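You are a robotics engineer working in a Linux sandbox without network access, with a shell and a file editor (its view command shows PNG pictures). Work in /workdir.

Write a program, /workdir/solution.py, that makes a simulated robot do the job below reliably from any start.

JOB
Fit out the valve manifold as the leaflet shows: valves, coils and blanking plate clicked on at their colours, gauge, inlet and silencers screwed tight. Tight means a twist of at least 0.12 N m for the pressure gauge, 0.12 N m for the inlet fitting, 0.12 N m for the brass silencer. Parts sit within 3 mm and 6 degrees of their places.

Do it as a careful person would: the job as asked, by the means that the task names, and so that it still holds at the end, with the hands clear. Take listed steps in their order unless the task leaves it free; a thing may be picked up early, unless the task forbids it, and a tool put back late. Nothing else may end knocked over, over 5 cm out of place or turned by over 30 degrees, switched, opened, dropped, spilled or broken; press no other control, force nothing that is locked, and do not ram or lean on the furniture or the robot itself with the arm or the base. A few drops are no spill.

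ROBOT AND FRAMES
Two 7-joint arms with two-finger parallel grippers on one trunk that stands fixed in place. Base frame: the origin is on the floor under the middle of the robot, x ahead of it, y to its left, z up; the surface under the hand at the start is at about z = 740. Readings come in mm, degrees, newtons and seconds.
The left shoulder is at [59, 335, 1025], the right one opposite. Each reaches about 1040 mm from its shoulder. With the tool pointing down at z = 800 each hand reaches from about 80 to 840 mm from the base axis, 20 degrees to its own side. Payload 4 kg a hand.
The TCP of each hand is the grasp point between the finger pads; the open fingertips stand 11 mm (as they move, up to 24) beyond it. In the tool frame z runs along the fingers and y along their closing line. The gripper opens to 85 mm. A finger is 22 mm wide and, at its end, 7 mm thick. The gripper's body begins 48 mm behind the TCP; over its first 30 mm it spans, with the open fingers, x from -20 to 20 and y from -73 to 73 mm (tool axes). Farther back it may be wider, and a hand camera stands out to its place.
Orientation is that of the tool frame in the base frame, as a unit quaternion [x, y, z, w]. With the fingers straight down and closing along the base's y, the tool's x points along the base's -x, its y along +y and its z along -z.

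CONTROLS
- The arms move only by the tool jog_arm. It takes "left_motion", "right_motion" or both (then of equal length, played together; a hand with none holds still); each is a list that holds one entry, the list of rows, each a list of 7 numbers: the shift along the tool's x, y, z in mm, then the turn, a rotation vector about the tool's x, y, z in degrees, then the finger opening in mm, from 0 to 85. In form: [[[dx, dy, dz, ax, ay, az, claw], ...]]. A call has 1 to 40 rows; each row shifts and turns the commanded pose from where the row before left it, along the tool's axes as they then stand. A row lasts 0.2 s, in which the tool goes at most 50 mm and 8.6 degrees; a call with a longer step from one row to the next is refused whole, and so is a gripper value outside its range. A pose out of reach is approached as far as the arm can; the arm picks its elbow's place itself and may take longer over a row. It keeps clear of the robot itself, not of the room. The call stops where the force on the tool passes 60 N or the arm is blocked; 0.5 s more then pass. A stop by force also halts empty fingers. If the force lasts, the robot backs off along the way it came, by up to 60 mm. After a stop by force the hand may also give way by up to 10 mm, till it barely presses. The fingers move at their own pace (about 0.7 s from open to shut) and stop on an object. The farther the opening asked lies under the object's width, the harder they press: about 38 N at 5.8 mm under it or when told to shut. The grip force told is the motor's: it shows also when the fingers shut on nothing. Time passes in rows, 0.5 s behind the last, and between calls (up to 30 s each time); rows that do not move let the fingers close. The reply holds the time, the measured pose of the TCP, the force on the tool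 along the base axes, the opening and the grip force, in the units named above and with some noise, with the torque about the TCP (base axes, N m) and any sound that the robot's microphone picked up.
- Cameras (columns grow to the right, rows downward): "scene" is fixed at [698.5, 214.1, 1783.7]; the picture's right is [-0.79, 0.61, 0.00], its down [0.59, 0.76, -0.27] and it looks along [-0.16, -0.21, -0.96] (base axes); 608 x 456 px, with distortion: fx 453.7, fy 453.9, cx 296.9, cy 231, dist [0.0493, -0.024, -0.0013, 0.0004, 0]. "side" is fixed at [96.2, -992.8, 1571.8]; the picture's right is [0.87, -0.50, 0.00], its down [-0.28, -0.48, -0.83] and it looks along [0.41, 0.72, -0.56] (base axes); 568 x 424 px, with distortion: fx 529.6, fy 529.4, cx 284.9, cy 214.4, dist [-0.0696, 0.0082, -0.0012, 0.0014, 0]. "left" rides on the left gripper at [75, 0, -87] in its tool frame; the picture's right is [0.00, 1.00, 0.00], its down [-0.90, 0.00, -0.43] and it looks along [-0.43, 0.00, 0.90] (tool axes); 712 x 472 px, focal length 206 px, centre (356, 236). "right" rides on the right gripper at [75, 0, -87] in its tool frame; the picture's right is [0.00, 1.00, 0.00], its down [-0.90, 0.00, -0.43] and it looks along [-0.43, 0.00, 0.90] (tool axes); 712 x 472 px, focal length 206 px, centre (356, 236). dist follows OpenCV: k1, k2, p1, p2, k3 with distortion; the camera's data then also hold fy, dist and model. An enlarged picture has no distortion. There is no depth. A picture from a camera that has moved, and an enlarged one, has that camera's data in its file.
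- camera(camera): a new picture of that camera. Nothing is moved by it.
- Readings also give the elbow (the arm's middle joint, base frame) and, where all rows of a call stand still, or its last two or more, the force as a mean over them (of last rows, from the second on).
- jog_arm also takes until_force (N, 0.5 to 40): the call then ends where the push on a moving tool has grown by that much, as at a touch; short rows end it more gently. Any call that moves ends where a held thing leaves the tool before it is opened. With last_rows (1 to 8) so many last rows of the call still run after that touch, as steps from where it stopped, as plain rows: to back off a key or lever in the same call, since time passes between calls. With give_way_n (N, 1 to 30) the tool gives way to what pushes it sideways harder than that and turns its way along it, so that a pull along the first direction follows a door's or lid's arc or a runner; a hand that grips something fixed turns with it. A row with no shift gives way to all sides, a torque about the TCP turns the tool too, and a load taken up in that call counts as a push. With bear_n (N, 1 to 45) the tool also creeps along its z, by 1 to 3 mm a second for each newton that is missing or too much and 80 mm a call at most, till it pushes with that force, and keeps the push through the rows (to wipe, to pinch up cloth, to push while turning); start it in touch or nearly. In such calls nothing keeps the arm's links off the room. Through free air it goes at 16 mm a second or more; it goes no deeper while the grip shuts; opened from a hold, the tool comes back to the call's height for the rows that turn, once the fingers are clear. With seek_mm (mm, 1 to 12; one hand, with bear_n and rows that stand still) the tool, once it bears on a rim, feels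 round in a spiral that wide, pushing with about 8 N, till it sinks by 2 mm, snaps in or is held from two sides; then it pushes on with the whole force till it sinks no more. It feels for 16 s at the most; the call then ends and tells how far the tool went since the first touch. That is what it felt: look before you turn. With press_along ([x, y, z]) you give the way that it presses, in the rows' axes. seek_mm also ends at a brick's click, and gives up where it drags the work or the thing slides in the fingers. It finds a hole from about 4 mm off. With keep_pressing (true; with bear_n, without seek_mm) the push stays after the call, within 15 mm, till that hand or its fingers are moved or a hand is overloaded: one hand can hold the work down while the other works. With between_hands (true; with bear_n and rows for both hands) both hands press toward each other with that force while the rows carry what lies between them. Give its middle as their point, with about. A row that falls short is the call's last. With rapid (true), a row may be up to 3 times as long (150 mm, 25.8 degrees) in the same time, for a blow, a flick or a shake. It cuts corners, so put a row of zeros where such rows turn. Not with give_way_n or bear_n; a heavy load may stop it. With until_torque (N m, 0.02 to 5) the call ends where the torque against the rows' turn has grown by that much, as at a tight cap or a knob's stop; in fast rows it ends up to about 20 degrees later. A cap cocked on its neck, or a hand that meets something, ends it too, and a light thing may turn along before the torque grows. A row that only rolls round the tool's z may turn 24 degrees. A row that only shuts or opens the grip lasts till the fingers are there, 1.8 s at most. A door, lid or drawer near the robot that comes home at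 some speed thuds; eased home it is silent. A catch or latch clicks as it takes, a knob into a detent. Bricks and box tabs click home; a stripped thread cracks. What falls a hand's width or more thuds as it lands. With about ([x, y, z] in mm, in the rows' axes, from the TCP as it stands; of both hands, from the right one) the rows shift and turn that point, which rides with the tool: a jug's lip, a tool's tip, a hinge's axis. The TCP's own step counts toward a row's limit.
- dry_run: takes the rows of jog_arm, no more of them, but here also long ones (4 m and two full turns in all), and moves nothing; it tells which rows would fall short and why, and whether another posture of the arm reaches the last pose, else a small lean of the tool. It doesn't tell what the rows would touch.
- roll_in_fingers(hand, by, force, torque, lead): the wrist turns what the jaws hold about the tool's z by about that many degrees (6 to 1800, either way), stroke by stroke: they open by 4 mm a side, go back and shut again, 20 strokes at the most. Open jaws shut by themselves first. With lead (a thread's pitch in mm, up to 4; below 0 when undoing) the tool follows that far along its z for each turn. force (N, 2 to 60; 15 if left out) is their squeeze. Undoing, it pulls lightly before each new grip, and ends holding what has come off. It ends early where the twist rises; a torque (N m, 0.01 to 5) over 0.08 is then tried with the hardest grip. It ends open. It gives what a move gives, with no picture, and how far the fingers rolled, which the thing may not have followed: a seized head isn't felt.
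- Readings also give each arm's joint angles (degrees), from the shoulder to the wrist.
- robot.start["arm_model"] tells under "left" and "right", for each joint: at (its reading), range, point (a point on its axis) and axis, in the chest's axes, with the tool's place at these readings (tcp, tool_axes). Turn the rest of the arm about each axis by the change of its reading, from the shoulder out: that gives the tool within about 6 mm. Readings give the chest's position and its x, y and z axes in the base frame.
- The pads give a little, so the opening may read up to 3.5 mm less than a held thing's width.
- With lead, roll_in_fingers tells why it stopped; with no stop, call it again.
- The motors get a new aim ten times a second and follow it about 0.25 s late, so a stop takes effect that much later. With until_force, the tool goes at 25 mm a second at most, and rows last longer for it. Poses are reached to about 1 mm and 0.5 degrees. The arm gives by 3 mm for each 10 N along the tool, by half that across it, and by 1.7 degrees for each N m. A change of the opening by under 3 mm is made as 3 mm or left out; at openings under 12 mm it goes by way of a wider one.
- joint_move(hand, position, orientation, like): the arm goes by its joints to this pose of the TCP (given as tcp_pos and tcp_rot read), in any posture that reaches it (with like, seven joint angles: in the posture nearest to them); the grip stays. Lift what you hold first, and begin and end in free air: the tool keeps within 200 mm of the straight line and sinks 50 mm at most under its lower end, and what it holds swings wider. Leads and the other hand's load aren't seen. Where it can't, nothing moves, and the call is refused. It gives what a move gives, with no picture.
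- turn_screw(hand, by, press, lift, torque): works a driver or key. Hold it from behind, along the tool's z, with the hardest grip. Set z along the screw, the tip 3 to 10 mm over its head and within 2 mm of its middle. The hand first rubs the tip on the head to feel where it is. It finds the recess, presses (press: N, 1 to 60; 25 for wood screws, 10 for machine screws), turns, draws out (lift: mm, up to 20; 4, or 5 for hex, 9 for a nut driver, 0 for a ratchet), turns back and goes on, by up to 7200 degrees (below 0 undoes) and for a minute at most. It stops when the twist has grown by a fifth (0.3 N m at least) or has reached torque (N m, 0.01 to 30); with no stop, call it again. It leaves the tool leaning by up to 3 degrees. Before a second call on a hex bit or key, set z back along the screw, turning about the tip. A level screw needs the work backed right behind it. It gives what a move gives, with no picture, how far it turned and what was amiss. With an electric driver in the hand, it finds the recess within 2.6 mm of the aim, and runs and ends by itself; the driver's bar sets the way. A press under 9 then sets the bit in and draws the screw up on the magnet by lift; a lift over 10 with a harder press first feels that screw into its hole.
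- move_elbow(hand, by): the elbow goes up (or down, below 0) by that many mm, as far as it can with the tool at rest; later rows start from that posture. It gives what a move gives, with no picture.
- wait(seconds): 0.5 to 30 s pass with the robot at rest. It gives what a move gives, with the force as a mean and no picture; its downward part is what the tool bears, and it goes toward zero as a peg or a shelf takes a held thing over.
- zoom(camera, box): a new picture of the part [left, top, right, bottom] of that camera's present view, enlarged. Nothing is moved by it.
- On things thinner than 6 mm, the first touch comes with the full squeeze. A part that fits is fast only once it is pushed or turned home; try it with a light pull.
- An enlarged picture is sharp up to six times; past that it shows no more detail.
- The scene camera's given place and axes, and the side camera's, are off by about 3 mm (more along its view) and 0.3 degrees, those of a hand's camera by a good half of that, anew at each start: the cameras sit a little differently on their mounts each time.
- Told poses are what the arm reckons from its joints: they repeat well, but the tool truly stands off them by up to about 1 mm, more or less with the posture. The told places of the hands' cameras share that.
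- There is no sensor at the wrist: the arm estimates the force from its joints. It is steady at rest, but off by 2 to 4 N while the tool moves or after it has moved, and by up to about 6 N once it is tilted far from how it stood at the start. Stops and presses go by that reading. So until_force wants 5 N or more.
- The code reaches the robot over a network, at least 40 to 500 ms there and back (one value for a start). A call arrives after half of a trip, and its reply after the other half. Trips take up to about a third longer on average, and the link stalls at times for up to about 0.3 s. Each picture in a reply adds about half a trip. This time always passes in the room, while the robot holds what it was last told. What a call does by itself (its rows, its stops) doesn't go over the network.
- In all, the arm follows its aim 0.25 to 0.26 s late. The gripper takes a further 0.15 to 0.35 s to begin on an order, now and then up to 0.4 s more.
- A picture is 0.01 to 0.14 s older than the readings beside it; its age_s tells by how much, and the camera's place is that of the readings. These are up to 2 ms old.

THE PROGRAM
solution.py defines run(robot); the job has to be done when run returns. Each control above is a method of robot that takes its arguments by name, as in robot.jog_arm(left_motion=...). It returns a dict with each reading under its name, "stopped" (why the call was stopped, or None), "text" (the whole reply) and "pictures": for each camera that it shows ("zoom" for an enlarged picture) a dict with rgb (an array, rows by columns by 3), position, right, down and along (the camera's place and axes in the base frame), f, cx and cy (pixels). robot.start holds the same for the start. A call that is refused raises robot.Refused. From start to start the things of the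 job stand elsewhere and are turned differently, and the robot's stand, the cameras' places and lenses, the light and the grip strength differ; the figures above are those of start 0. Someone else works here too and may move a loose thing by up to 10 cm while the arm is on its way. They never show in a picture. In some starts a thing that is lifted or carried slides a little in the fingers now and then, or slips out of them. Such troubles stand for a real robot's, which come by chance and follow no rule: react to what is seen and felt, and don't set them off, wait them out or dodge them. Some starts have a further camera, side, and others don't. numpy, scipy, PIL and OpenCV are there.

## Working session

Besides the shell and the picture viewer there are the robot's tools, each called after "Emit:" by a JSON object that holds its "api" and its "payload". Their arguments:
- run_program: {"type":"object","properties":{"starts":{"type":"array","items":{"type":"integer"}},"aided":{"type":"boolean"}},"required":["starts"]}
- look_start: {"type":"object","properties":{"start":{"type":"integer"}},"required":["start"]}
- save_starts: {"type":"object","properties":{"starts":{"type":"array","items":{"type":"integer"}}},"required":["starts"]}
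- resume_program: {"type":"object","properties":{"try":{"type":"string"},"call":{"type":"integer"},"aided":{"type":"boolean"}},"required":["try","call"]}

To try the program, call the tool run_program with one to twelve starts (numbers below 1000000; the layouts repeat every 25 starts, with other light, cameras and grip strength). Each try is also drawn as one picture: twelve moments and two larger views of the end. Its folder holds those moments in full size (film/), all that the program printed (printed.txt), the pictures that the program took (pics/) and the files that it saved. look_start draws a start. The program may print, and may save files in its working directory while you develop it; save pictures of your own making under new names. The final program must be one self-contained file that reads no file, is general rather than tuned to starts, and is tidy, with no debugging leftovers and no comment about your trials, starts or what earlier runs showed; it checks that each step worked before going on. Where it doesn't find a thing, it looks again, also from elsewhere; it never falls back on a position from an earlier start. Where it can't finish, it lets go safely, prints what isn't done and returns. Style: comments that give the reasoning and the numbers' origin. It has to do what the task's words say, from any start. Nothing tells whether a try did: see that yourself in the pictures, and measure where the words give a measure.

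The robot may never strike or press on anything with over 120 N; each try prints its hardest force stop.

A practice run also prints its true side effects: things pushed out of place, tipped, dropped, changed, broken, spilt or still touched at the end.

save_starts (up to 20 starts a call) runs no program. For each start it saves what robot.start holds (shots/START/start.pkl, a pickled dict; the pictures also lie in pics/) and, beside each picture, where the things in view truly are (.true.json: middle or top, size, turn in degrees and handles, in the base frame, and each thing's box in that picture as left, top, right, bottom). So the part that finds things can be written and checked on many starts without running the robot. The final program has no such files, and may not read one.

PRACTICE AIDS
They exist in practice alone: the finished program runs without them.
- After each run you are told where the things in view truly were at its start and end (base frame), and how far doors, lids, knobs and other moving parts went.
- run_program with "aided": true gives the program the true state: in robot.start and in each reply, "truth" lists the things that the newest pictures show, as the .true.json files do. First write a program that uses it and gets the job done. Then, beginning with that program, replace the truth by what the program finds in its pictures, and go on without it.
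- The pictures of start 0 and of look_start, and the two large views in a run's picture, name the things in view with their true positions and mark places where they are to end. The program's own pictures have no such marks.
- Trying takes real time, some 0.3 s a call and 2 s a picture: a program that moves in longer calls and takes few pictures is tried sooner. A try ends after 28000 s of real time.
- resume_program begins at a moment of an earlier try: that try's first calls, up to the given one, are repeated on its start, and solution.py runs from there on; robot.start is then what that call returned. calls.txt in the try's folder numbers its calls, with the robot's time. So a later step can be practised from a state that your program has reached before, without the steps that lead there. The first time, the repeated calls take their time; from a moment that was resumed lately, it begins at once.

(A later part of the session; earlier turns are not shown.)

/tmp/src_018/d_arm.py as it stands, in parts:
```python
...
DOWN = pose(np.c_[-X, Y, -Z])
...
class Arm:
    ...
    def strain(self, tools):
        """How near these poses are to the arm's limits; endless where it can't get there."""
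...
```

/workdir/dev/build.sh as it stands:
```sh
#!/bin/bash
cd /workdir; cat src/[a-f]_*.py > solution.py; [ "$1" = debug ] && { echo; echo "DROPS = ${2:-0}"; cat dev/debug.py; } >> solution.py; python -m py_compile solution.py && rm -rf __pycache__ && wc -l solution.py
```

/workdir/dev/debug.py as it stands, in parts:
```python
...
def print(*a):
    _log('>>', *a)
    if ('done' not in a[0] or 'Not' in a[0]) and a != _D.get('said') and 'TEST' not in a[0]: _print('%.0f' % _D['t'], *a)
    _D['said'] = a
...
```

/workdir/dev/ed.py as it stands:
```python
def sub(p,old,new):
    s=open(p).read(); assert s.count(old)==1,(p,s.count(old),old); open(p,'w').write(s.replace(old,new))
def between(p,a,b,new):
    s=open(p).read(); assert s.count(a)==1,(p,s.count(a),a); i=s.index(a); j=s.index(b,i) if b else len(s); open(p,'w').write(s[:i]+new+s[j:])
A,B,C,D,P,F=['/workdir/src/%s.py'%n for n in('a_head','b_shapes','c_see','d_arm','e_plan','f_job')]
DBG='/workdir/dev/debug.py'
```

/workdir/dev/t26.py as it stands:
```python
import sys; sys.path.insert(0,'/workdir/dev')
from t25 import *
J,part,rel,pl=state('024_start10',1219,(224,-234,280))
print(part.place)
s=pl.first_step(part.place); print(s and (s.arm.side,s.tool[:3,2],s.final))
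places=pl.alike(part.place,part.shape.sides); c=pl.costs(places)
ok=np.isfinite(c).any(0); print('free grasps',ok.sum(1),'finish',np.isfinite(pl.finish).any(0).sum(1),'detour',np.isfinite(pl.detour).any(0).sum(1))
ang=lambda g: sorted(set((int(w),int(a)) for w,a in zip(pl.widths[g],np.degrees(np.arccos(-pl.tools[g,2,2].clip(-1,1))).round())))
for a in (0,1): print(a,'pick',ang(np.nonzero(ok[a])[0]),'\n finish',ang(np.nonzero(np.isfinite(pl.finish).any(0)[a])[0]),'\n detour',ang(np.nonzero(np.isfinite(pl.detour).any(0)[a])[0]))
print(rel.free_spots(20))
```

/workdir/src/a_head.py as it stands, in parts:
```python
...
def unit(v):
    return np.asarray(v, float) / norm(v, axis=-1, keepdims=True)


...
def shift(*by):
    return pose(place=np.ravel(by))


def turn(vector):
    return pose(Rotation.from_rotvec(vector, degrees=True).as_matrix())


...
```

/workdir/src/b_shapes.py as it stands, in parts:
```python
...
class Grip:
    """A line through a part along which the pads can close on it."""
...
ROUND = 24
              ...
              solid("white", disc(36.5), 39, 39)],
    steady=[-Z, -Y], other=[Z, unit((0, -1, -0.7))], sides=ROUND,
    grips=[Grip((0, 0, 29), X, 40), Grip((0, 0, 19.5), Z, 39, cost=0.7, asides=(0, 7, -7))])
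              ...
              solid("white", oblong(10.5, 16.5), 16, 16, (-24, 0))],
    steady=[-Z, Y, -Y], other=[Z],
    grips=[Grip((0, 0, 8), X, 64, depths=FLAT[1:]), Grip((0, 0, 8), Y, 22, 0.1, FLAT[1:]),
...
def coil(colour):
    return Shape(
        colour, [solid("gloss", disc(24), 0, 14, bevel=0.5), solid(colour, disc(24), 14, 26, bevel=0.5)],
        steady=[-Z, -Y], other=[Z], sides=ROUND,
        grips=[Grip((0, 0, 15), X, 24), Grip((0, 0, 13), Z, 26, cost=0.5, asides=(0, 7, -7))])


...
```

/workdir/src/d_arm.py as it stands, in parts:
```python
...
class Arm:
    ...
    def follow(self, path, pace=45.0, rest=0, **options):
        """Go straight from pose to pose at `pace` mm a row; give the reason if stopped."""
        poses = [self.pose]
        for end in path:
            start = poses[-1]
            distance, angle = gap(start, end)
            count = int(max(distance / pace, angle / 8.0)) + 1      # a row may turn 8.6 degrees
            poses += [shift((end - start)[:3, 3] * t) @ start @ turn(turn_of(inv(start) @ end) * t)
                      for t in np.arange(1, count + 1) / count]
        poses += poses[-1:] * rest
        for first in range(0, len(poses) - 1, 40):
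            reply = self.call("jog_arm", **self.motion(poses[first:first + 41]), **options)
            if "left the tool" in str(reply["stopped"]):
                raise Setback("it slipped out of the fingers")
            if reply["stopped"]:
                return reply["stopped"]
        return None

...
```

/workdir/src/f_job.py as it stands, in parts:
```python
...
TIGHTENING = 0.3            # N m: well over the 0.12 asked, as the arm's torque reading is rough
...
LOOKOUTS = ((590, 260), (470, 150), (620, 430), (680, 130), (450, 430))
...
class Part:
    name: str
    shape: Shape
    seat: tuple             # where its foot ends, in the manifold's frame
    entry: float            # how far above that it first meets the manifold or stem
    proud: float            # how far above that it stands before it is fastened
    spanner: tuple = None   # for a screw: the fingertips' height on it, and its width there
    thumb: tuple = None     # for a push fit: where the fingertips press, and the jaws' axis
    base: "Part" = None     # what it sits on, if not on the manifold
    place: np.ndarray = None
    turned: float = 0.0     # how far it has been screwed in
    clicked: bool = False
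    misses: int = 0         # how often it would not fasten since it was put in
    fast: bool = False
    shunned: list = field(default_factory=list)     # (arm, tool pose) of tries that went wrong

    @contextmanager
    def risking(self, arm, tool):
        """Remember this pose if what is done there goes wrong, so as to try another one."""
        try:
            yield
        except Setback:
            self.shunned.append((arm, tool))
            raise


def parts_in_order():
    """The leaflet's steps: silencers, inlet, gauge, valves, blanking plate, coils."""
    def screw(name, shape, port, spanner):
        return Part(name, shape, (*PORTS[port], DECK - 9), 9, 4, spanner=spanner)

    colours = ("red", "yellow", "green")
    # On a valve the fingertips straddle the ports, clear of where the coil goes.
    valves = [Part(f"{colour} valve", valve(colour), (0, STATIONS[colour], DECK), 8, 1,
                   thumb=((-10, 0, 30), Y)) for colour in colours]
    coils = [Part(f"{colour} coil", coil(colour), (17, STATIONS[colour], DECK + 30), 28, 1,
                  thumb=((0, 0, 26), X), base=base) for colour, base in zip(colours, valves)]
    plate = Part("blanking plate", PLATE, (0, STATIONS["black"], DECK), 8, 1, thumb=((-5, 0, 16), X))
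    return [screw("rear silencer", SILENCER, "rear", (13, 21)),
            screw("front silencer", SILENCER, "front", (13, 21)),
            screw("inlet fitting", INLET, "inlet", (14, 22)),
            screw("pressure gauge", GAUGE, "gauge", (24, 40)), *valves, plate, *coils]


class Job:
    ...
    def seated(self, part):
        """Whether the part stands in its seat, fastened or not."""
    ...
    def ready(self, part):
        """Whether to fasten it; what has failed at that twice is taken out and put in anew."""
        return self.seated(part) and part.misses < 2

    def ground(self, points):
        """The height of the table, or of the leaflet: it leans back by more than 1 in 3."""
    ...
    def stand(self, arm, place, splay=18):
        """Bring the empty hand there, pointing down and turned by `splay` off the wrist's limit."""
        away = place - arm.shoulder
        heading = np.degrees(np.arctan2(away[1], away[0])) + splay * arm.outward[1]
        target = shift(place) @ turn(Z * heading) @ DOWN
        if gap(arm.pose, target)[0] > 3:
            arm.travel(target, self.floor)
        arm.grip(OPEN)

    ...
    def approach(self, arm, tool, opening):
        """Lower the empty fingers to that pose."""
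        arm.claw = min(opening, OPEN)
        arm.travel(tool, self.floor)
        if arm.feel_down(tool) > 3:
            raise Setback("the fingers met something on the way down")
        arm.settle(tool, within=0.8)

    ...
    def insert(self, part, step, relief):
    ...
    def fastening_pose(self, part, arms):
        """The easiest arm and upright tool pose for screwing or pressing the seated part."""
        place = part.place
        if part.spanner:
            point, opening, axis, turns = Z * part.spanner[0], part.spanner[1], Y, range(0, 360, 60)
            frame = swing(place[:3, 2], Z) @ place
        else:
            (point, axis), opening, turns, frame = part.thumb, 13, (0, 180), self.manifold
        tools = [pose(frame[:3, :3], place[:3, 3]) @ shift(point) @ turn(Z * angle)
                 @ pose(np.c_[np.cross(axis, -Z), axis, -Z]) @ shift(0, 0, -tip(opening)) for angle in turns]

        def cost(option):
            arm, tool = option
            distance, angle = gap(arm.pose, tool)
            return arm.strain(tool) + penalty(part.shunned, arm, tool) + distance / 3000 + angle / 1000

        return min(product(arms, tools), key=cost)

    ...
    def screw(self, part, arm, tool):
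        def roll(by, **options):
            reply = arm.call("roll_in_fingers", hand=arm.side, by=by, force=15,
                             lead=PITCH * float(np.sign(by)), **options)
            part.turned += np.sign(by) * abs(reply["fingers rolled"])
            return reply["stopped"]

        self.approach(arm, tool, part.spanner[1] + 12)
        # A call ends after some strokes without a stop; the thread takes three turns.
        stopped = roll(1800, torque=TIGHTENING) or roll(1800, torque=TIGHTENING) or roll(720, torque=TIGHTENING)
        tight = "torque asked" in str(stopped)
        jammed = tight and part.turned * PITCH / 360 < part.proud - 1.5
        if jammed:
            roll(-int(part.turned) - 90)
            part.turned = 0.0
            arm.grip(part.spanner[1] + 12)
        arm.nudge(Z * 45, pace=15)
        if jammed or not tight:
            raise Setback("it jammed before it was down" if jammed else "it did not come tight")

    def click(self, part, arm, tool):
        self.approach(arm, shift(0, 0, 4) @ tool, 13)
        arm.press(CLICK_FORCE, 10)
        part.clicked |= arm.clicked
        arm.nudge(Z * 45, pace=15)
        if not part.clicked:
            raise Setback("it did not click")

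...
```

```bash
cd /workdir; python - <<'E'
import sys; sys.path.insert(0,'dev')
from ed import *
# 1
sub(F,'''        """Whether to fasten it; what has failed at that twice is taken out and put in anew."""
        return self.seated(part) and part.misses < 2
''','''        """Whether to fasten it; what has failed at that twice is taken out and put in anew."""
        # Not so a coil: pulling it would pull its valve off.
        return self.seated(part) and (part.misses < 2 or part.base is not None)
''')
# 2
sub(B,"steady=[-Z, -Y], other=[Z], sides=ROUND,\n        grips=[Grip((0, 0, 15)","steady=[-Z, -Y, Z], sides=ROUND,\n        grips=[Grip((0, 0, 15)")
sub(B,"steady=[-Z, Y, -Y], other=[Z],","steady=[-Z, Y, -Y, Z],")
sub(B,"steady=[-Z, -Y], other=[Z, unit((0, -1, -0.7))]","steady=[-Z, -Y, Z], other=[unit((0, -1, -0.7))]")
# 3
sub(F,'''        """Bring the empty hand there, pointing down and turned by `splay` off the wrist's limit."""
''','''        """Bring the empty hand there, pointing down and turned by `splay` off the wrist's limit."""
''')
sub(F,'''        target = shift(place) @ turn(Z * heading) @ DOWN
''','''        # A place too far out for that is reached with the fingers leaning outward.
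        target = min((shift(place) @ turn(Z * heading) @ turn(-Y * lean) @ DOWN for lean in (0, 15, 30)),
                     key=lambda tool: np.isinf(arm.strain(tool)))
''')
# 4
sub(D,'''            if "left the tool" in str(reply["stopped"]):''','''            if self.claw == 0 and "left the tool" in str(reply["stopped"]):''')
sub(F,"    thumb: tuple = None     # for a push fit: where the fingertips press, and the jaws' axis","    thumb: tuple = None     # for a push fit: where the fingertips press, the jaws' axis and opening")
sub(F,'''    # On a valve the fingertips straddle the ports, clear of where the coil goes.''','''    # The fingertips straddle a valve's two ports, and the stem that shows through a coil.''')
sub(F,"thumb=((-10, 0, 30), Y))","thumb=((-10, 0, 30), Y, 13))")
sub(F,"thumb=((0, 0, 26), X), base=base)","thumb=((0, 0, 26), X, 15), base=base)")
sub(F,"thumb=((-5, 0, 16), X))","thumb=((-5, 0, 16), X, 13))")
sub(F,"(point, axis), opening, turns, frame = part.thumb, 13, (0, 180), self.manifold","(point, axis, opening), turns, frame = part.thumb, (0, 180), self.manifold")
sub(F,"self.approach(arm, shift(0, 0, 4) @ tool, 13)","self.approach(arm, shift(0, 0, 4) @ tool, part.thumb[2])")
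sub(F,'''        stopped = roll(1800, torque=TIGHTENING) or roll(1800, torque=TIGHTENING) or roll(720, torque=TIGHTENING)
''','''        for by in (1800, 1800, 720):
            if stopped := roll(by, torque=TIGHTENING):
                break
''')
E
python dev/t26.py | tail -9 | cut -c1-200
cat > /tmp/t.py <<'E'
import sys; sys.path.insert(0,'/workdir/dev')
from t25 import *
J=Job(R)
for arm in J.arms:
  for place in [X*x+arm.outward*y+Z*1120 for x,y in LOOKOUTS]+[X*400+arm.outward*480+Z*1060]+[X*x+arm.outward*y+Z*845 for x,y in((700,100),(740,100),(780,50),(800,300),(760,600),(330,0),(300,200))]+[X*587+arm.outward*y+Z*900 for y in(-50,70,190)]:
    away=place-arm.shoulder; heading=np.degrees(np.arctan2(away[1],away[0]))+18*arm.outward[1]
    print(arm.side,place,[round(float(arm.strain(shift(place)@turn(Z*heading)@turn(-Y*l)@DOWN)),2) for l in(0,15,30)], (turn(-Y*30)@DOWN)[:3,2])
  break
E
python /tmp/t.py
```

```text
('right', array([ 0.12,  0.05, -0.99]), np.False_)
free grasps [ 56 122] finish [244 266] detour [829 829]
0 pick [(24, 157), (24, 158), (24, 165)] 
 finish [(24, 8), (24, 15), (24, 22), (24, 23), (24, 30), (24, 38), (24, 45), (24, 52)] 
 detour [(24, 0), (24, 8), (24, 15), (24, 22), (24, 23), (24, 30), (24, 38), (24, 45), (24, 52), (24, 60), (24, 68), (24, 75), (24, 83), (24, 90), (24, 98), (24, 105), (24, 113), (24, 120), (24, 128),
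1 pick [(24, 150), (24, 157), (24, 158), (24, 165), (24, 172), (24, 180)] 
 finish [(24, 0), (24, 8), (24, 15), (24, 22), (24, 23), (24, 30), (24, 38), (24, 45), (24, 52)] 
 detour [(24, 0), (24, 8), (24, 15), (24, 22), (24, 23), (24, 30), (24, 38), (24, 45), (24, 52), (24, 60), (24, 68), (24, 75), (24, 83), (24, 90), (24, 98), (24, 105), (24, 113), (24, 120), (24, 128),
[array([ 450.  , -200.  ,  740.11]), array([450.  ,   0.  , 740.11]), array([450.  , 200.  , 740.11])]
left [ 590.  260. 1120.] [0.54, 0.24, 0.07] [ 0.5   0.   -0.87]
left [ 470.  150. 1120.] [0.35, 0.2, 0.13] [ 0.5   0.   -0.87]
left [ 620.  430. 1120.] [0.87, 0.26, 0.08] [ 0.5   0.   -0.87]
left [ 680.  130. 1120.] [inf, 0.58, 0.2] [ 0.5   0.   -0.87]
left [ 450.  430. 1120.] [0.23, 0.09, 0.07] [ 0.5   0.   -0.87]
left [ 400.  480. 1060.] [0.18, 0.05, 0.31] [ 0.5   0.   -0.87]
left [700. 100. 845.] [0.57, 0.22, 0.19] [ 0.5   0.   -0.87]
left [740. 100. 845.] [inf, 0.29, 0.12] [ 0.5   0.   -0.87]
left [780.  50. 845.] [inf, 0.67, 0.1] [ 0.5   0.   -0.87]
left [800. 300. 845.] [inf, 0.33, 0.08] [ 0.5   0.   -0.87]
left [760. 600. 845.] [inf, 0.37, 0.08] [ 0.5   0.   -0.87]
left [330.   0. 845.] [0.33, 1.05, inf] [ 0.5   0.   -0.87]
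left [300. 200. 845.] [0.84, inf, inf] [ 0.5   0.   -0.87]
left [587. -50. 900.] [0.52, 0.27, 0.17] [ 0.5   0.   -0.87]
left [587.  70. 900.] [0.38, 0.15, 0.21] [ 0.5   0.   -0.87]
left [587. 190. 900.] [0.31, 0.08, 0.2] [ 0.5   0.   -0.87]
```

```bash
cd /workdir; grep -l Traceback runs/*/log.txt; awk 'length>110{print FILENAME": "FNR": "length}' src/*.py; python -m pyflakes solution.py 2>&1 | head -3; dev/build.sh debug; df -h /workdir | tail -1
```

```text
runs/013_start1/log.txt
runs/015_start0/log.txt
runs/015_start2/log.txt
runs/015_start3/log.txt
runs/015_start8/log.txt
python3.13: No module named pyflakes
1747 solution.py
/dev/vda        252G  6.7G   75G   9% /
```

Emit:
{"api": "run_program", "payload": {"starts": [0,2,3,4,5,6,8,35], "aided": true}}

```text
start 0: the program ran to its end; ended at 1465 s after 557 calls; force stops 0; side effects: none; picture: runs/025_start0/film.png
truly, at the start (base frame, mm): inlet fitting middle [432.0, -21.0, 751.0], turned -83.0 degrees; pressure gauge middle [676.0, 354.0, 759.0], turned -153.0 degrees; brass silencer middle [564.0, 297.0, 750.0], turned -23.0 degrees; brass silencer middle [605.0, 150.0, 750.0], turned -73.0 degrees; red valve middle [723.0, -58.0, 751.0], turned 90.0 degrees; yellow valve middle [750.0, -290.0, 751.0], turned -101.0 degrees; green valve middle [773.0, 123.0, 751.0], turned 113.0 degrees; blanking plate middle [773.0, -187.0, 748.0], turned 133.0 degrees; red coil middle [652.0, -306.0, 753.0], turned 173.0 degrees; yellow coil middle [519.0, -240.0, 753.0], turned 19.0 degrees; green coil middle [625.0, -366.0, 753.0], turned -122.0 degrees; rod end middle [547.0, 515.0, 748.0], turned -90.0 degrees; rod end middle [617.0, 515.0, 748.0], turned -90.0 degrees
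truly, at the end (base frame, mm): inlet fitting middle [617.0, 85.0, 776.0], turned -76.0 degrees; pressure gauge middle [617.0, 25.0, 779.0], turned -138.0 degrees; brass silencer middle [591.0, -218.0, 781.0], turned 75.0 degrees; brass silencer middle [643.0, -218.0, 781.0], turned 150.0 degrees; red valve middle [617.0, -40.0, 797.0], turned -90.0 degrees; yellow valve middle [617.0, -80.0, 797.0], turned -90.0 degrees; green valve middle [617.0, -120.0, 797.0], turned -90.0 degrees; blanking plate middle [617.0, -160.0, 776.0], turned -90.0 degrees; red coil middle [634.0, -40.0, 811.0], turned -92.0 degrees; yellow coil middle [634.0, -80.0, 811.0], turned 1.0 degrees; green coil middle [634.0, -120.0, 811.0], turned -145.0 degrees; rod end middle [547.0, 515.0, 748.0], turned -90.0 degrees; blue cap middle [547.0, 590.0, 745.0], turned -90.0 degrees; rod end middle [617.0, 515.0, 748.0], turned -90.0 degrees; blue cap middle [627.0, 590.0, 745.0], turned -90.0 degrees; rod end middle [687.0, 515.0, 748.0], turned -90.0 degrees
153 rear silencer: the fingers did not close on it
1465 The manifold is fitted out.
t 1465 calls 557 pics 91 cpu 256

start 2: the program ran to its end; ended at 1754 s after 685 calls; force stops 0; side effects: none; picture: runs/025_start2/film.png
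truly, at the start (base frame, mm): inlet fitting middle [663.0, 283.0, 751.0], turned 154.0 degrees; pressure gauge middle [635.0, 116.0, 759.0], turned -113.0 degrees; brass silencer middle [473.0, 167.0, 750.0], turned -178.0 degrees; brass silencer middle [518.0, 63.0, 750.0], turned 52.0 degrees; red valve middle [742.0, -99.0, 751.0], turned -102.0 degrees; yellow valve middle [694.0, -361.0, 751.0], turned 16.0 degrees; green valve middle [772.0, 4.0, 751.0], turned 54.0 degrees; blanking plate middle [732.0, -187.0, 748.0], turned 169.0 degrees; red coil middle [539.0, -311.0, 753.0], turned -113.0 degrees; yellow coil middle [413.0, -352.0, 753.0], turned 93.0 degrees; green coil middle [586.0, -542.0, 753.0], turned 151.0 degrees
truly, at the end (base frame, mm): inlet fitting middle [617.0, 35.0, 776.0], turned 76.0 degrees; pressure gauge middle [617.0, -25.0, 779.0], turned -62.0 degrees; brass silencer middle [591.0, -268.0, 781.0], turned 90.0 degrees; brass silencer middle [643.0, -268.0, 781.0], turned -150.0 degrees; red valve middle [617.0, -90.0, 797.0], turned -90.0 degrees; yellow valve middle [617.0, -130.0, 797.0], turned -90.0 degrees; green valve middle [617.0, -170.0, 797.0], turned -90.0 degrees; blanking plate middle [617.0, -210.0, 776.0], turned -90.0 degrees; red coil middle [634.0, -90.0, 811.0], turned -153.0 degrees; yellow coil middle [634.0, -130.0, 811.0], turned -1.0 degrees; green coil middle [634.0, -170.0, 811.0], turned -90.0 degrees; rod end middle [547.0, 465.0, 748.0], turned -90.0 degrees; blue cap middle [547.0, 540.0, 745.0], turned -90.0 degrees; rod end middle [617.0, 465.0, 748.0], turned -90.0 degrees; blue cap middle [627.0, 540.0, 745.0], turned -90.0 degrees; rod end middle [687.0, 465.0, 748.0], turned -90.0 degrees
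136 rear silencer: it slipped out of the fingers
737 pressure gauge: the fingers did not close on it
817 pressure gauge: it is no longer where it was
957 pressure gauge: it slipped out of the fingers
1370 green valve: it slipped out of the fingers
1754 The manifold is fitted out.
t 1754 calls 685 pics 134 cpu 289

start 3: the program ran to its end; ended at 1388 s after 586 calls; force stops 0; side effects: none; picture: runs/025_start3/film.png
truly, at the start (base frame, mm): inlet fitting middle [491.0, 39.0, 751.0], turned -90.0 degrees; pressure gauge middle [700.0, 316.0, 759.0], turned 137.0 degrees; brass silencer middle [416.0, 231.0, 750.0], turned 1.0 degrees; brass silencer middle [564.0, 212.0, 750.0], turned -27.0 degrees; red valve middle [716.0, 35.0, 751.0], turned -19.0 degrees; yellow valve middle [765.0, -145.0, 751.0], turned 97.0 degrees; green valve middle [757.0, 197.0, 751.0], turned -52.0 degrees; blanking plate middle [760.0, -56.0, 748.0], turned -66.0 degrees; red coil middle [526.0, -114.0, 753.0], turned -135.0 degrees; yellow coil middle [434.0, -207.0, 753.0], turned -135.0 degrees; green coil middle [680.0, -341.0, 753.0], turned -32.0 degrees
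truly, at the end (base frame, mm): inlet fitting middle [617.0, 135.0, 776.0], turned 61.0 degrees; pressure gauge middle [617.0, 75.0, 779.0], turned -178.0 degrees; brass silencer middle [591.0, -168.0, 781.0], turned 58.0 degrees; brass silencer middle [643.0, -168.0, 781.0], turned 89.0 degrees; red valve middle [617.0, 10.0, 797.0], turned -90.0 degrees; yellow valve middle [617.0, -30.0, 797.0], turned -90.0 degrees; green valve middle [617.0, -70.0, 797.0], turned -90.0 degrees; blanking plate middle [617.0, -110.0, 776.0], turned -90.0 degrees; red coil middle [634.0, 10.0, 811.0], turned 133.0 degrees; yellow coil middle [634.0, -30.0, 811.0], turned 134.0 degrees; green coil middle [634.0, -70.0, 811.0], turned 81.0 degrees; rod end middle [547.0, 565.0, 748.0], turned -90.0 degrees; blue cap middle [547.0, 640.0, 745.0], turned -90.0 degrees; rod end middle [617.0, 565.0, 748.0], turned -90.0 degrees; blue cap middle [627.0, 640.0, 745.0], turned -90.0 degrees; rod end middle [687.0, 565.0, 748.0], turned -90.0 degrees
933 yellow valve: it slipped out of the fingers
1388 The manifold is fitted out.
t 1388 calls 586 pics 88 cpu 206

start 4: the program ran to its end; ended at 1419 s after 583 calls; force stops 0; side effects: none; picture: runs/025_start4/film.png
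truly, at the start (base frame, mm): inlet fitting middle [694.0, 184.0, 751.0], turned 28.0 degrees; pressure gauge middle [632.0, 260.0, 766.0], turned -90.0 degrees; brass silencer middle [468.0, 231.0, 750.0], turned -58.0 degrees; brass silencer middle [372.0, 123.0, 750.0], turned -170.0 degrees; red valve middle [753.0, -50.0, 751.0], turned 45.0 degrees; yellow valve middle [727.0, -252.0, 751.0], turned -175.0 degrees; green valve middle [729.0, 76.0, 769.0], turned -98.0 degrees; blanking plate middle [764.0, -166.0, 748.0], turned -136.0 degrees; red coil middle [654.0, -315.0, 753.0], turned 17.0 degrees; yellow coil middle [451.0, -245.0, 753.0], turned -84.0 degrees; green coil middle [416.0, -332.0, 753.0], turned 127.0 degrees; rod end middle [547.0, 515.0, 748.0], turned -90.0 degrees; rod end middle [617.0, 515.0, 748.0], turned -90.0 degrees
truly, at the end (base frame, mm): inlet fitting middle [617.0, 85.0, 776.0], turned -65.0 degrees; pressure gauge middle [617.0, 25.0, 779.0], turned 29.0 degrees; brass silencer middle [591.0, -218.0, 781.0], turned -135.0 degrees; brass silencer middle [643.0, -218.0, 781.0], turned 93.0 degrees; red valve middle [617.0, -40.0, 797.0], turned -90.0 degrees; yellow valve middle [617.0, -80.0, 797.0], turned -90.0 degrees; green valve middle [617.0, -120.0, 797.0], turned -90.0 degrees; blanking plate middle [617.0, -160.0, 776.0], turned -90.0 degrees; red coil middle [634.0, -40.0, 811.0], turned 91.0 degrees; yellow coil middle [634.0, -80.0, 811.0], turned -163.0 degrees; green coil middle [634.0, -120.0, 811.0], turned 45.0 degrees; rod end middle [547.0, 515.0, 748.0], turned -90.0 degrees; blue cap middle [547.0, 590.0, 745.0], turned -90.0 degrees; rod end middle [617.0, 515.0, 748.0], turned -90.0 degrees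; blue cap middle [627.0, 590.0, 745.0], turned -90.0 degrees; rod end middle [687.0, 515.0, 748.0], turned -90.0 degrees
306 front silencer: it slipped out of the fingers
1419 The manifold is fitted out.
t 1419 calls 583 pics 95 cpu 222

start 5: the program ran to its end; ended at 1542 s after 635 calls; force stops 0; side effects: none; picture: runs/025_start5/film.png
truly, at the start (base frame, mm): inlet fitting middle [520.0, 17.0, 751.0], turned -118.0 degrees; pressure gauge middle [702.0, 257.0, 759.0], turned 114.0 degrees; brass silencer middle [493.0, 265.0, 750.0], turned 44.0 degrees; brass silencer middle [537.0, 195.0, 750.0], turned 106.0 degrees; red valve middle [750.0, -3.0, 751.0], turned -160.0 degrees; yellow valve middle [733.0, -125.0, 751.0], turned -1.0 degrees; green valve middle [749.0, 103.0, 751.0], turned -140.0 degrees; blanking plate middle [746.0, -59.0, 748.0], turned -92.0 degrees; red coil middle [727.0, -264.0, 753.0], turned 18.0 degrees; yellow coil middle [503.0, -73.0, 753.0], turned -173.0 degrees; green coil middle [526.0, -262.0, 753.0], turned -71.0 degrees
truly, at the end (base frame, mm): inlet fitting middle [617.0, 135.0, 776.0], turned 75.0 degrees; pressure gauge middle [617.0, 75.0, 779.0], turned 113.0 degrees; brass silencer middle [591.0, -168.0, 781.0], turned 76.0 degrees; brass silencer middle [643.0, -168.0, 781.0], turned 89.0 degrees; red valve middle [617.0, 10.0, 797.0], turned -90.0 degrees; yellow valve middle [617.0, -30.0, 797.0], turned -90.0 degrees; green valve middle [617.0, -70.0, 797.0], turned -90.0 degrees; blanking plate middle [617.0, -110.0, 776.0], turned -90.0 degrees; red coil middle [634.0, 10.0, 811.0], turned 101.0 degrees; yellow coil middle [634.0, -30.0, 811.0], turned 48.0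 degrees; green coil middle [634.0, -70.0, 811.0], turned 151.0 degrees; rod end middle [547.0, 565.0, 748.0], turned -90.0 degrees; blue cap middle [547.0, 640.0, 745.0], turned -90.0 degrees; rod end middle [617.0, 565.0, 748.0], turned -90.0 degrees; blue cap middle [627.0, 640.0, 745.0], turned -90.0 degrees; rod end middle [687.0, 565.0, 748.0], turned -90.0 degrees
821 yellow valve: it slipped out of the fingers
1061 green valve: it slipped out of the fingers
1264 blanking plate: the fingers did not close on it
1542 The manifold is fitted out.
t 1542 calls 635 pics 98 cpu 254

start 6: the program ran to its end; ended at 1308 s after 551 calls; force stops 0; side effects: none; picture: runs/025_start6/film.png
truly, at the start (base frame, mm): inlet fitting middle [469.0, 151.0, 751.0], turned -55.0 degrees; pressure gauge middle [611.0, 367.0, 759.0], turned 122.0 degrees; brass silencer middle [530.0, 410.0, 750.0], turned -114.0 degrees; brass silencer middle [472.0, 324.0, 750.0], turned -125.0 degrees; red valve middle [716.0, 142.0, 751.0], turned -12.0 degrees; yellow valve middle [707.0, -117.0, 751.0], turned -16.0 degrees; green valve middle [668.0, 249.0, 769.0], turned 56.0 degrees; blanking plate middle [656.0, 14.0, 748.0], turned 173.0 degrees; red coil middle [466.0, -154.0, 753.0], turned 46.0 degrees; yellow coil middle [424.0, -259.0, 753.0], turned 70.0 degrees; green coil middle [637.0, -200.0, 753.0], turned -17.0 degrees; leaflet middle [886.0, 30.0, 873.0], turned -90.0 degrees; rod end middle [497.0, 615.0, 748.0], turned -90.0 degrees
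truly, at the end (base frame, mm): inlet fitting middle [567.0, 185.0, 776.0], turned -75.0 degrees; pressure gauge middle [567.0, 125.0, 779.0], turned -173.0 degrees; brass silencer middle [541.0, -118.0, 781.0], turned 75.0 degrees; brass silencer middle [593.0, -118.0, 781.0], turned 75.0 degrees; red valve middle [567.0, 60.0, 797.0], turned -90.0 degrees; yellow valve middle [567.0, 20.0, 797.0], turned -90.0 degrees; green valve middle [567.0, -20.0, 797.0], turned -90.0 degrees; blanking plate middle [567.0, -60.0, 776.0], turned -90.0 degrees; red coil middle [584.0, 60.0, 811.0], turned -17.0 degrees; yellow coil middle [584.0, 20.0, 811.0], turned 21.0 degrees; green coil middle [584.0, -20.0, 811.0], turned -57.0 degrees; rod end middle [497.0, 615.0, 748.0], turned -90.0 degrees; rod end middle [567.0, 615.0, 748.0], turned -90.0 degrees; blue cap middle [497.0, 690.0, 745.0], turned -90.0 degrees; green gear shaft middle [547.0, -717.0, 788.0], turned -90.0 degrees; rod end middle [637.0, 615.0, 748.0], turned -90.0 degrees
880 yellow valve: it slipped out of the fingers
1308 The manifold is fitted out.
t 1308 calls 551 pics 73 cpu 150

start 8: the program ran to its end; ended at 1250 s after 487 calls; force stops 0; side effects: none; picture: runs/025_start8/film.png
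truly, at the start (base frame, mm): inlet fitting middle [711.0, 14.0, 751.0], turned -104.0 degrees; pressure gauge middle [665.0, 262.0, 759.0], turned 67.0 degrees; brass silencer middle [373.0, 162.0, 750.0], turned 110.0 degrees; brass silencer middle [518.0, 206.0, 750.0], turned -96.0 degrees; red valve middle [729.0, -101.0, 751.0], turned -49.0 degrees; yellow valve middle [694.0, -208.0, 751.0], turned 172.0 degrees; green valve middle [716.0, 117.0, 751.0], turned -108.0 degrees; blanking plate middle [702.0, -64.0, 748.0], turned 116.0 degrees; red coil middle [471.0, -286.0, 753.0], turned 21.0 degrees; yellow coil middle [448.0, -94.0, 753.0], turned -54.0 degrees; green coil middle [435.0, -378.0, 753.0], turned 178.0 degrees; leaflet middle [886.0, -20.0, 873.0], turned -90.0 degrees
truly, at the end (base frame, mm): inlet fitting middle [567.0, 135.0, 776.0], turned -75.0 degrees; pressure gauge middle [567.0, 75.0, 779.0], turned -132.0 degrees; brass silencer middle [593.0, -168.0, 781.0], turned -75.0 degrees; brass silencer middle [541.0, -168.0, 781.0], turned 74.0 degrees; red valve middle [567.0, 10.0, 797.0], turned -90.0 degrees; yellow valve middle [567.0, -30.0, 797.0], turned -90.0 degrees; green valve middle [567.0, -70.0, 797.0], turned -90.0 degrees; blanking plate middle [567.0, -110.0, 776.0], turned -90.0 degrees; red coil middle [584.0, 10.0, 811.0], turned -19.0 degrees; yellow coil middle [584.0, -30.0, 811.0], turned -91.0 degrees; green coil middle [584.0, -70.0, 811.0], turned 115.0 degrees; rod end middle [497.0, 565.0, 748.0], turned -90.0 degrees; rod end middle [567.0, 565.0, 748.0], turned -90.0 degrees; blue cap middle [497.0, 640.0, 745.0], turned -90.0 degrees; blue cap middle [577.0, 640.0, 745.0], turned -90.0 degrees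; rod end middle [637.0, 565.0, 748.0], turned -90.0 degrees
1250 The manifold is fitted out.
t 1250 calls 487 pics 62 cpu 133

start 35: the program ran to its end; ended at 1117 s after 465 calls; force stops 0; side effects: none; picture: runs/025_start35/film.png
truly, at the start (base frame, mm): inlet fitting middle [436.0, 334.0, 751.0], turned 38.0 degrees; pressure gauge middle [709.0, 276.0, 759.0], turned -69.0 degrees; brass silencer middle [638.0, 360.0, 750.0], turned 117.0 degrees; brass silencer middle [392.0, 149.0, 750.0], turned 64.0 degrees; red valve middle [745.0, 23.0, 769.0], turned -102.0 degrees; yellow valve middle [757.0, -205.0, 751.0], turned -2.0 degrees; green valve middle [723.0, 193.0, 751.0], turned 10.0 degrees; blanking plate middle [759.0, -85.0, 748.0], turned 30.0 degrees; red coil middle [677.0, -251.0, 753.0], turned -109.0 degrees; yellow coil middle [601.0, -266.0, 753.0], turned 74.0 degrees; green coil middle [682.0, -400.0, 753.0], turned 0.0 degrees
truly, at the end (base frame, mm): inlet fitting middle [617.0, 135.0, 776.0], turned 89.0 degrees; pressure gauge middle [617.0, 75.0, 779.0], turned -37.0 degrees; brass silencer middle [591.0, -168.0, 781.0], turned 75.0 degrees; brass silencer middle [643.0, -168.0, 781.0], turned 90.0 degrees; red valve middle [617.0, 10.0, 797.0], turned -90.0 degrees; yellow valve middle [617.0, -30.0, 797.0], turned -90.0 degrees; green valve middle [617.0, -70.0, 797.0], turned -90.0 degrees; blanking plate middle [617.0, -110.0, 776.0], turned -90.0 degrees; red coil middle [634.0, 10.0, 811.0], turned -65.0 degrees; yellow coil middle [634.0, -30.0, 811.0], turned 114.0 degrees; green coil middle [634.0, -70.0, 811.0], turned 102.0 degrees; rod end middle [547.0, 565.0, 748.0], turned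 -90.0 degrees; blue cap middle [547.0, 640.0, 745.0], turned -90.0 degrees; rod end middle [617.0, 565.0, 748.0], turned -90.0 degrees; blue cap middle [627.0, 640.0, 745.0], turned -90.0 degrees; rod end middle [687.0, 565.0, 748.0], turned -90.0 degrees
1117 The manifold is fitted out.
t 1117 calls 465 pics 59 cpu 108
```

```bash
cd /workdir; python dev/lg.py 025_start2 690 1060 1 | cut -c1-190 | head -70
```

```text
== 025_start2
695 #208 . roll l 0  [617. 35.1 798.9] F [1.6 -1.3 0.6] w 32.5 rolled 970.0 6
720 #209 . roll l 0  [616.9 35.2 799.1] F [0.7 -0.9 0. ] w 32.5 STOP the twist at the wrist rose to the torque asked for rolled 95.0 3
722 #210 >> inlet fitting: done
722 #210 -> left w 40 16 final tool [634.4 119.6 786.4] z[4 -12 -99] x[29 -95 13] to [617.5 -22.3 809. ] z[0 -13 -99] x[0 -99 13]
726 #214 -> near [635.1 117.5 760.1] [635. 115.5 740. ] z[0 0 100] x[100 1 0] ERR [0. -0.5 0.5] truth tilt 0 yaw -113.0 q0.73/1.60 o037
726 #214 -> left w 40 16 final tool [634.4 117.6 785.8] z[3 -13 -99] x[26 -96 13] to [617.5 -22.3 809. ] z[0 -13 -99] x[0 -99 13]
737 #219 >> pressure gauge: the fingers did not close on it
737 #219 survey
747 #227 -> near [741.4 -98.6 751.2] [741.7 -69.2 751.1] z[0 -100 0] x[-100 0 0] ERR [-0.4 0.8 0.1] truth tilt 90 yaw -102.0 q0.83/1.72 o038
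747 #228 -> near [692.9 -359.2 751.2] [668.8 -373.1 750.9] z[88 48 0] x[48 -88 0] ERR [0.4 1.7 -0.1] truth tilt 90 yaw 16.0 q0.81/1.70 o039
747 #229 -> near [771.7 5. 751.2] [760. -21.7 750.8] z[40 92 0] x[92 -40 0] ERR [-0.3 0.8 -0.2] truth tilt 90 yaw 54.0 q0.72/1.59 o040
747 #230 -> near [538.9 -310.3 753.2] [538.9 -310. 740.2] z[0 0 100] x[100 -5 0] ERR [-0.1 1. 0.2] truth tilt 0 yaw -113.0 q0.80/1.60 o041
747 #231 -> near [412.8 -350.6 753.2] [413.1 -350.6 740.2] z[0 0 100] x[100 4 0] ERR [0.1 1.4 0.2] truth tilt 0 yaw 93.0 q0.78/1.58 o042
747 #232 -> near [585.8 -539.6 753.2] [586.5 -539.9 740.1] z[0 0 100] x[99 -12 0] ERR [0.5 2.1 0.1] truth tilt 0 yaw 151.0 q0.83/1.65 o043
747 #233 -> near [731.7 -185.5 748.2] [732.1 -185.8 739.8] z[0 0 100] x[-20 -98 0] ERR [0.1 1.2 -0.2] truth tilt 0 yaw 169.0 q0.94/1.86 o044
747 #234 -> near [708.3 59.8 760.2] [691.1 51.2 760.1] z[88 47 0] x[-47 88 0] ERR [0.3 1.4 0.1] truth tilt 90 yaw 118.0 q0.68/1.58 o045
747 #234 -> left w 40 16 stage tool [712.8 62.8 776.4] z[23 12 -97] x[-85 -46 -26] to [450. 205.1 776.5] z[0 26 -97] x[0 -97 -26]
785 #239 -> near [708.3 60.4 760.1] [691.3 49.7 759.5] z[88 48 0] x[-48 88 0] ERR [0.5 -0. -0.5] truth tilt 90 yaw 118.0 q0.68/1.53 o046
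785 #239 -> left w 40 16 stage tool [713. 61.4 775.9] z[23 12 -97] x[-85 -46 -26] to [450. 205.1 776.5] z[0 26 -97] x[0 -97 -26]
800 #246 -> [450. 181.1 835.8] z[0 100 2] x[-100 0 0] held [28.4 -0.1 10.8] z[-97 0 24] x[0 100 0] ERR [0. 0.6 -0.8] truth tilt 90 yaw 179.0 q0.74/1.60 o047
809 #250 -> left w 40 16 final tool [449.9 222.4 770.5] z[0 -79 -61] x[0 61 -79] to [620.2 -14.6 805.6] z[-16 -59 -79] x[-21 -77 61]
817 #254 -> near [449.8 199.5 760.2] None NONE q0.58/0.98 o048
817 #254 >> pressure gauge: it is no longer where it was
817 #254 survey
834 #262 -> near [742. -97.9 751.2] [741.6 -69. 751. ] z[0 -100 0] x[-100 0 0] ERR [-0.4 1. -0. ] truth tilt 90 yaw -102.0 q0.82/1.72 o049
834 #263 -> near [693.1 -358.8 751.2] [668.8 -372.9 750.9] z[88 48 0] x[48 -88 0] ERR [0.3 1.9 -0.1] truth tilt 90 yaw 16.0 q0.81/1.69 o050
834 #264 -> near [771.9 5.8 751.2] [760.1 -21.9 750.8] z[40 92 0] x[92 -40 0] ERR [-0.2 0.6 -0.2] truth tilt 90 yaw 54.0 q0.73/1.60 o051
834 #265 -> near [538.4 -310.2 753.2] [538.9 -309.9 740.2] z[0 0 100] x[100 -5 0] ERR [-0.1 1.1 0.2] truth tilt 0 yaw -113.0 q0.81/1.60 o052
834 #266 -> near [412.7 -350.5 753.2] [413.2 -350.5 740.2] z[0 0 100] x[100 3 0] ERR [0.2 1.5 0.2] truth tilt 0 yaw 93.0 q0.78/1.58 o053
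834 #267 -> near [585.9 -538.3 753.2] [586.6 -539.7 740. ] z[0 0 100] x[98 -21 0] ERR [0.6 2.3 -0. ] truth tilt 0 yaw 151.0 q0.83/1.65 o054
834 #268 -> near [732.5 -186.5 748.2] [732.1 -185.6 739.6] z[0 0 100] x[-20 -98 0] ERR [0.1 1.4 -0.4] truth tilt 0 yaw 169.0 q0.94/1.86 o055
834 #269 -> near [443.2 199.5 760.2] [442.8 179.3 760.1] z[2 100 0] x[-100 2 0] ERR [0.1 -0.2 0.1] truth tilt 90 yaw -1.0 q0.74/1.53 o056
834 #269 -> left w 40 16 final tool [443.5 221.7 770.4] z[-1 -79 -61] x[1 61 -79] to [620.2 -14.6 805.6] z[-16 -59 -79] x[-21 -77 61]
876 #276 -> near [443.1 198.8 760.1] None NONE q0.57/0.97 o057
876 #276 >> pressure gauge: it is no longer where it was
876 #276 survey
893 #284 -> near [742.4 -97.6 751.2] [741.5 -69.2 750.8] z[0 -100 0] x[-100 0 0] ERR [-0.5 0.8 -0.2] truth tilt 90 yaw -102.0 q0.83/1.72 o058
893 #285 -> near [693.3 -359.7 751.2] [668.7 -373.1 750.7] z[88 48 0] x[48 -88 0] ERR [0.3 1.7 -0.3] truth tilt 90 yaw 16.0 q0.78/1.66 o059
893 #286 -> near [771.7 5.5 751.2] [760.2 -21.8 750.6] z[40 92 0] x[92 -40 0] ERR [-0.2 0.7 -0.4] truth tilt 90 yaw 54.0 q0.75/1.62 o060
893 #287 -> near [537.9 -310.1 753.2] [538.8 -310. 740.2] z[0 0 100] x[100 -4 0] ERR [-0.2 1. 0.2] truth tilt 0 yaw -113.0 q0.80/1.60 o061
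893 #288 -> near [412.9 -350.6 753.2] [413. -350.6 740.2] z[0 0 100] x[100 4 0] ERR [0. 1.4 0.2] truth tilt 0 yaw 93.0 q0.79/1.59 o062
893 #289 -> near [586.1 -539.7 753.2] [586.3 -539.9 739.9] z[0 0 100] x[98 -21 0] ERR [0.3 2.1 -0.1] truth tilt 0 yaw 151.0 q0.82/1.64 o063
893 #290 -> near [731. -185.1 748.2] [732.1 -185.8 739.5] z[0 0 100] x[-20 -98 0] ERR [0.1 1.2 -0.5] truth tilt 0 yaw 169.0 q0.94/1.87 o064
893 #291 -> near [442.9 199.5 760.2] [442.7 179.5 760.1] z[2 100 0] x[-100 2 0] ERR [0. 0. 0.1] truth tilt 90 yaw -1.0 q0.73/1.52 o065
893 #291 -> left w 40 16 stage tool [443.1 206.3 776.9] z[0 13 -99] x[-2 -99 -13] to [453.6 6.3 777. ] z[7 11 -99] x[-50 -86 -13]
929 #296 -> near [443. 199. 760.1] [442.7 178.9 759.8] z[1 100 0] x[-100 1 0] ERR [-0.1 -0.6 -0.2] truth tilt 90 yaw -1.0 q0.73/1.61 o066
929 #296 -> left w 40 16 stage tool [443. 205.7 776.5] z[0 13 -99] x[-1 -99 -13] to [453.6 6.3 777. ] z[7 11 -99] x[-50 -86 -13]
941 #302 . jog_ l 17 [444. 197.1 854. ] F [-0.1 0.1 -0.2] w 15.6 STOP stopped in row 5 (left hand): the held thing left the tool; the commanded pose is now the measured one
941 #302 let_go
957 #309 >> pressure gauge: it slipped out of the fingers
957 #309 survey
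966 #317 -> near [741.8 -97.7 751.2] [741.8 -69.1 751. ] z[0 -100 0] x[-100 0 0] ERR [-0.2 0.9 0. ] truth tilt 90 yaw -102.0 q0.84/1.73 o067
966 #318 -> near [692.9 -359. 751.2] [669. -373. 750.9] z[88 48 0] x[48 -88 0] ERR [0.5 1.8 -0.1] truth tilt 90 yaw 16.0 q0.81/1.70 o068
966 #319 -> near [772.2 5.8 751.2] [760.3 -21.9 750.6] z[40 92 0] x[92 -40 0] ERR [-0. 0.7 -0.4] truth tilt 90 yaw 54.0 q0.74/1.61 o069
966 #320 -> near [539. -309.3 753.2] [539. -310. 740.2] z[0 0 100] x[100 -3 0] ERR [0. 1. 0.2] truth tilt 0 yaw -113.0 q0.80/1.60 o070
966 #321 -> near [413.2 -350.1 753.2] [413.4 -350.6 740.1] z[0 0 100] x[100 3 0] ERR [0.4 1.4 0.1] truth tilt 0 yaw 93.0 q0.78/1.58 o071
966 #322 -> near [586.9 -539.3 753.2] [586.6 -540. 739.8] z[0 0 100] x[98 -19 0] ERR [0.6 2. -0.2] truth tilt 0 yaw 151.0 q0.83/1.65 o072
966 #323 -> near [732.3 -186.5 748.2] [732.3 -185.7 739.4] z[0 0 100] x[-20 -98 0] ERR [0.3 1.3 -0.6] truth tilt 0 yaw 169.0 q0.94/1.86 o073
966 #324 -> near [441.8 243.5 759.7] [442.2 243.6 779.1] z[0 0 -100] x[-100 3 0] ERR [0.2 0.6 0.6] truth tilt 180 yaw -70.0 q0.57/1.31 o074
966 #325 -> near [811.1 -526.4 759.7] None NONE q0.00/0.92 o075
966 #325 -> right w 40 16 stage tool [448.2 232.6 764.8] z[-38 70 -61] x[-29 53 79] to [450. -194.8 772.8] z[0 -61 -79] x[0 79 -61]
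1007 #331 -> near [442.2 243.6 759.6] [442.3 243.5 778.9] z[0 0 -100] x[-100 9 0] ERR [0.3 0.5 0.4] truth tilt 180 yaw -70.0 q0.62/1.26 o076
1007 #331 -> right w 40 16 stage tool [447.6 232.1 764.6] z[-34 72 -61] x[-26 55 79] to [450. -194.8 772.8] z[0 -61 -79] x[0 79 -61]
1025 #339 -> [450.2 -184. 834.6] z[0 -100 0] x[100 0 0] held [17.3 -0.2 5.6] z[-79 0 62] x[0 100 0] ERR [0.3 -4.5 -2.4] truth tilt 90 yaw 179.0 q0.66/1.51 o077
1034 #343 -> right w 40 16 final tool [449.8 -222.5 770.5] z[0 79 -61] x[0 -61 -79] to [620.2 -34.5 805.6] z[-16 59 -79] x[-20 77 61]
1044 #347 -> near [449.8 -199.6 760.2] [449.8 -176.6 759.3] z[1 -100 0] x[100 1 0] ERR [-0. -0.1 -0.7] truth tilt 90 yaw -180.0 q0.71/1.34 o078
1044 #347 -> right w 40 16 final tool [450.1 -219.1 769.6] z[-1 79 -61] x[0 -61 -79] to [620.2 -34.5 805.6] z[-16 59 -79] x[-20 77 61]
```

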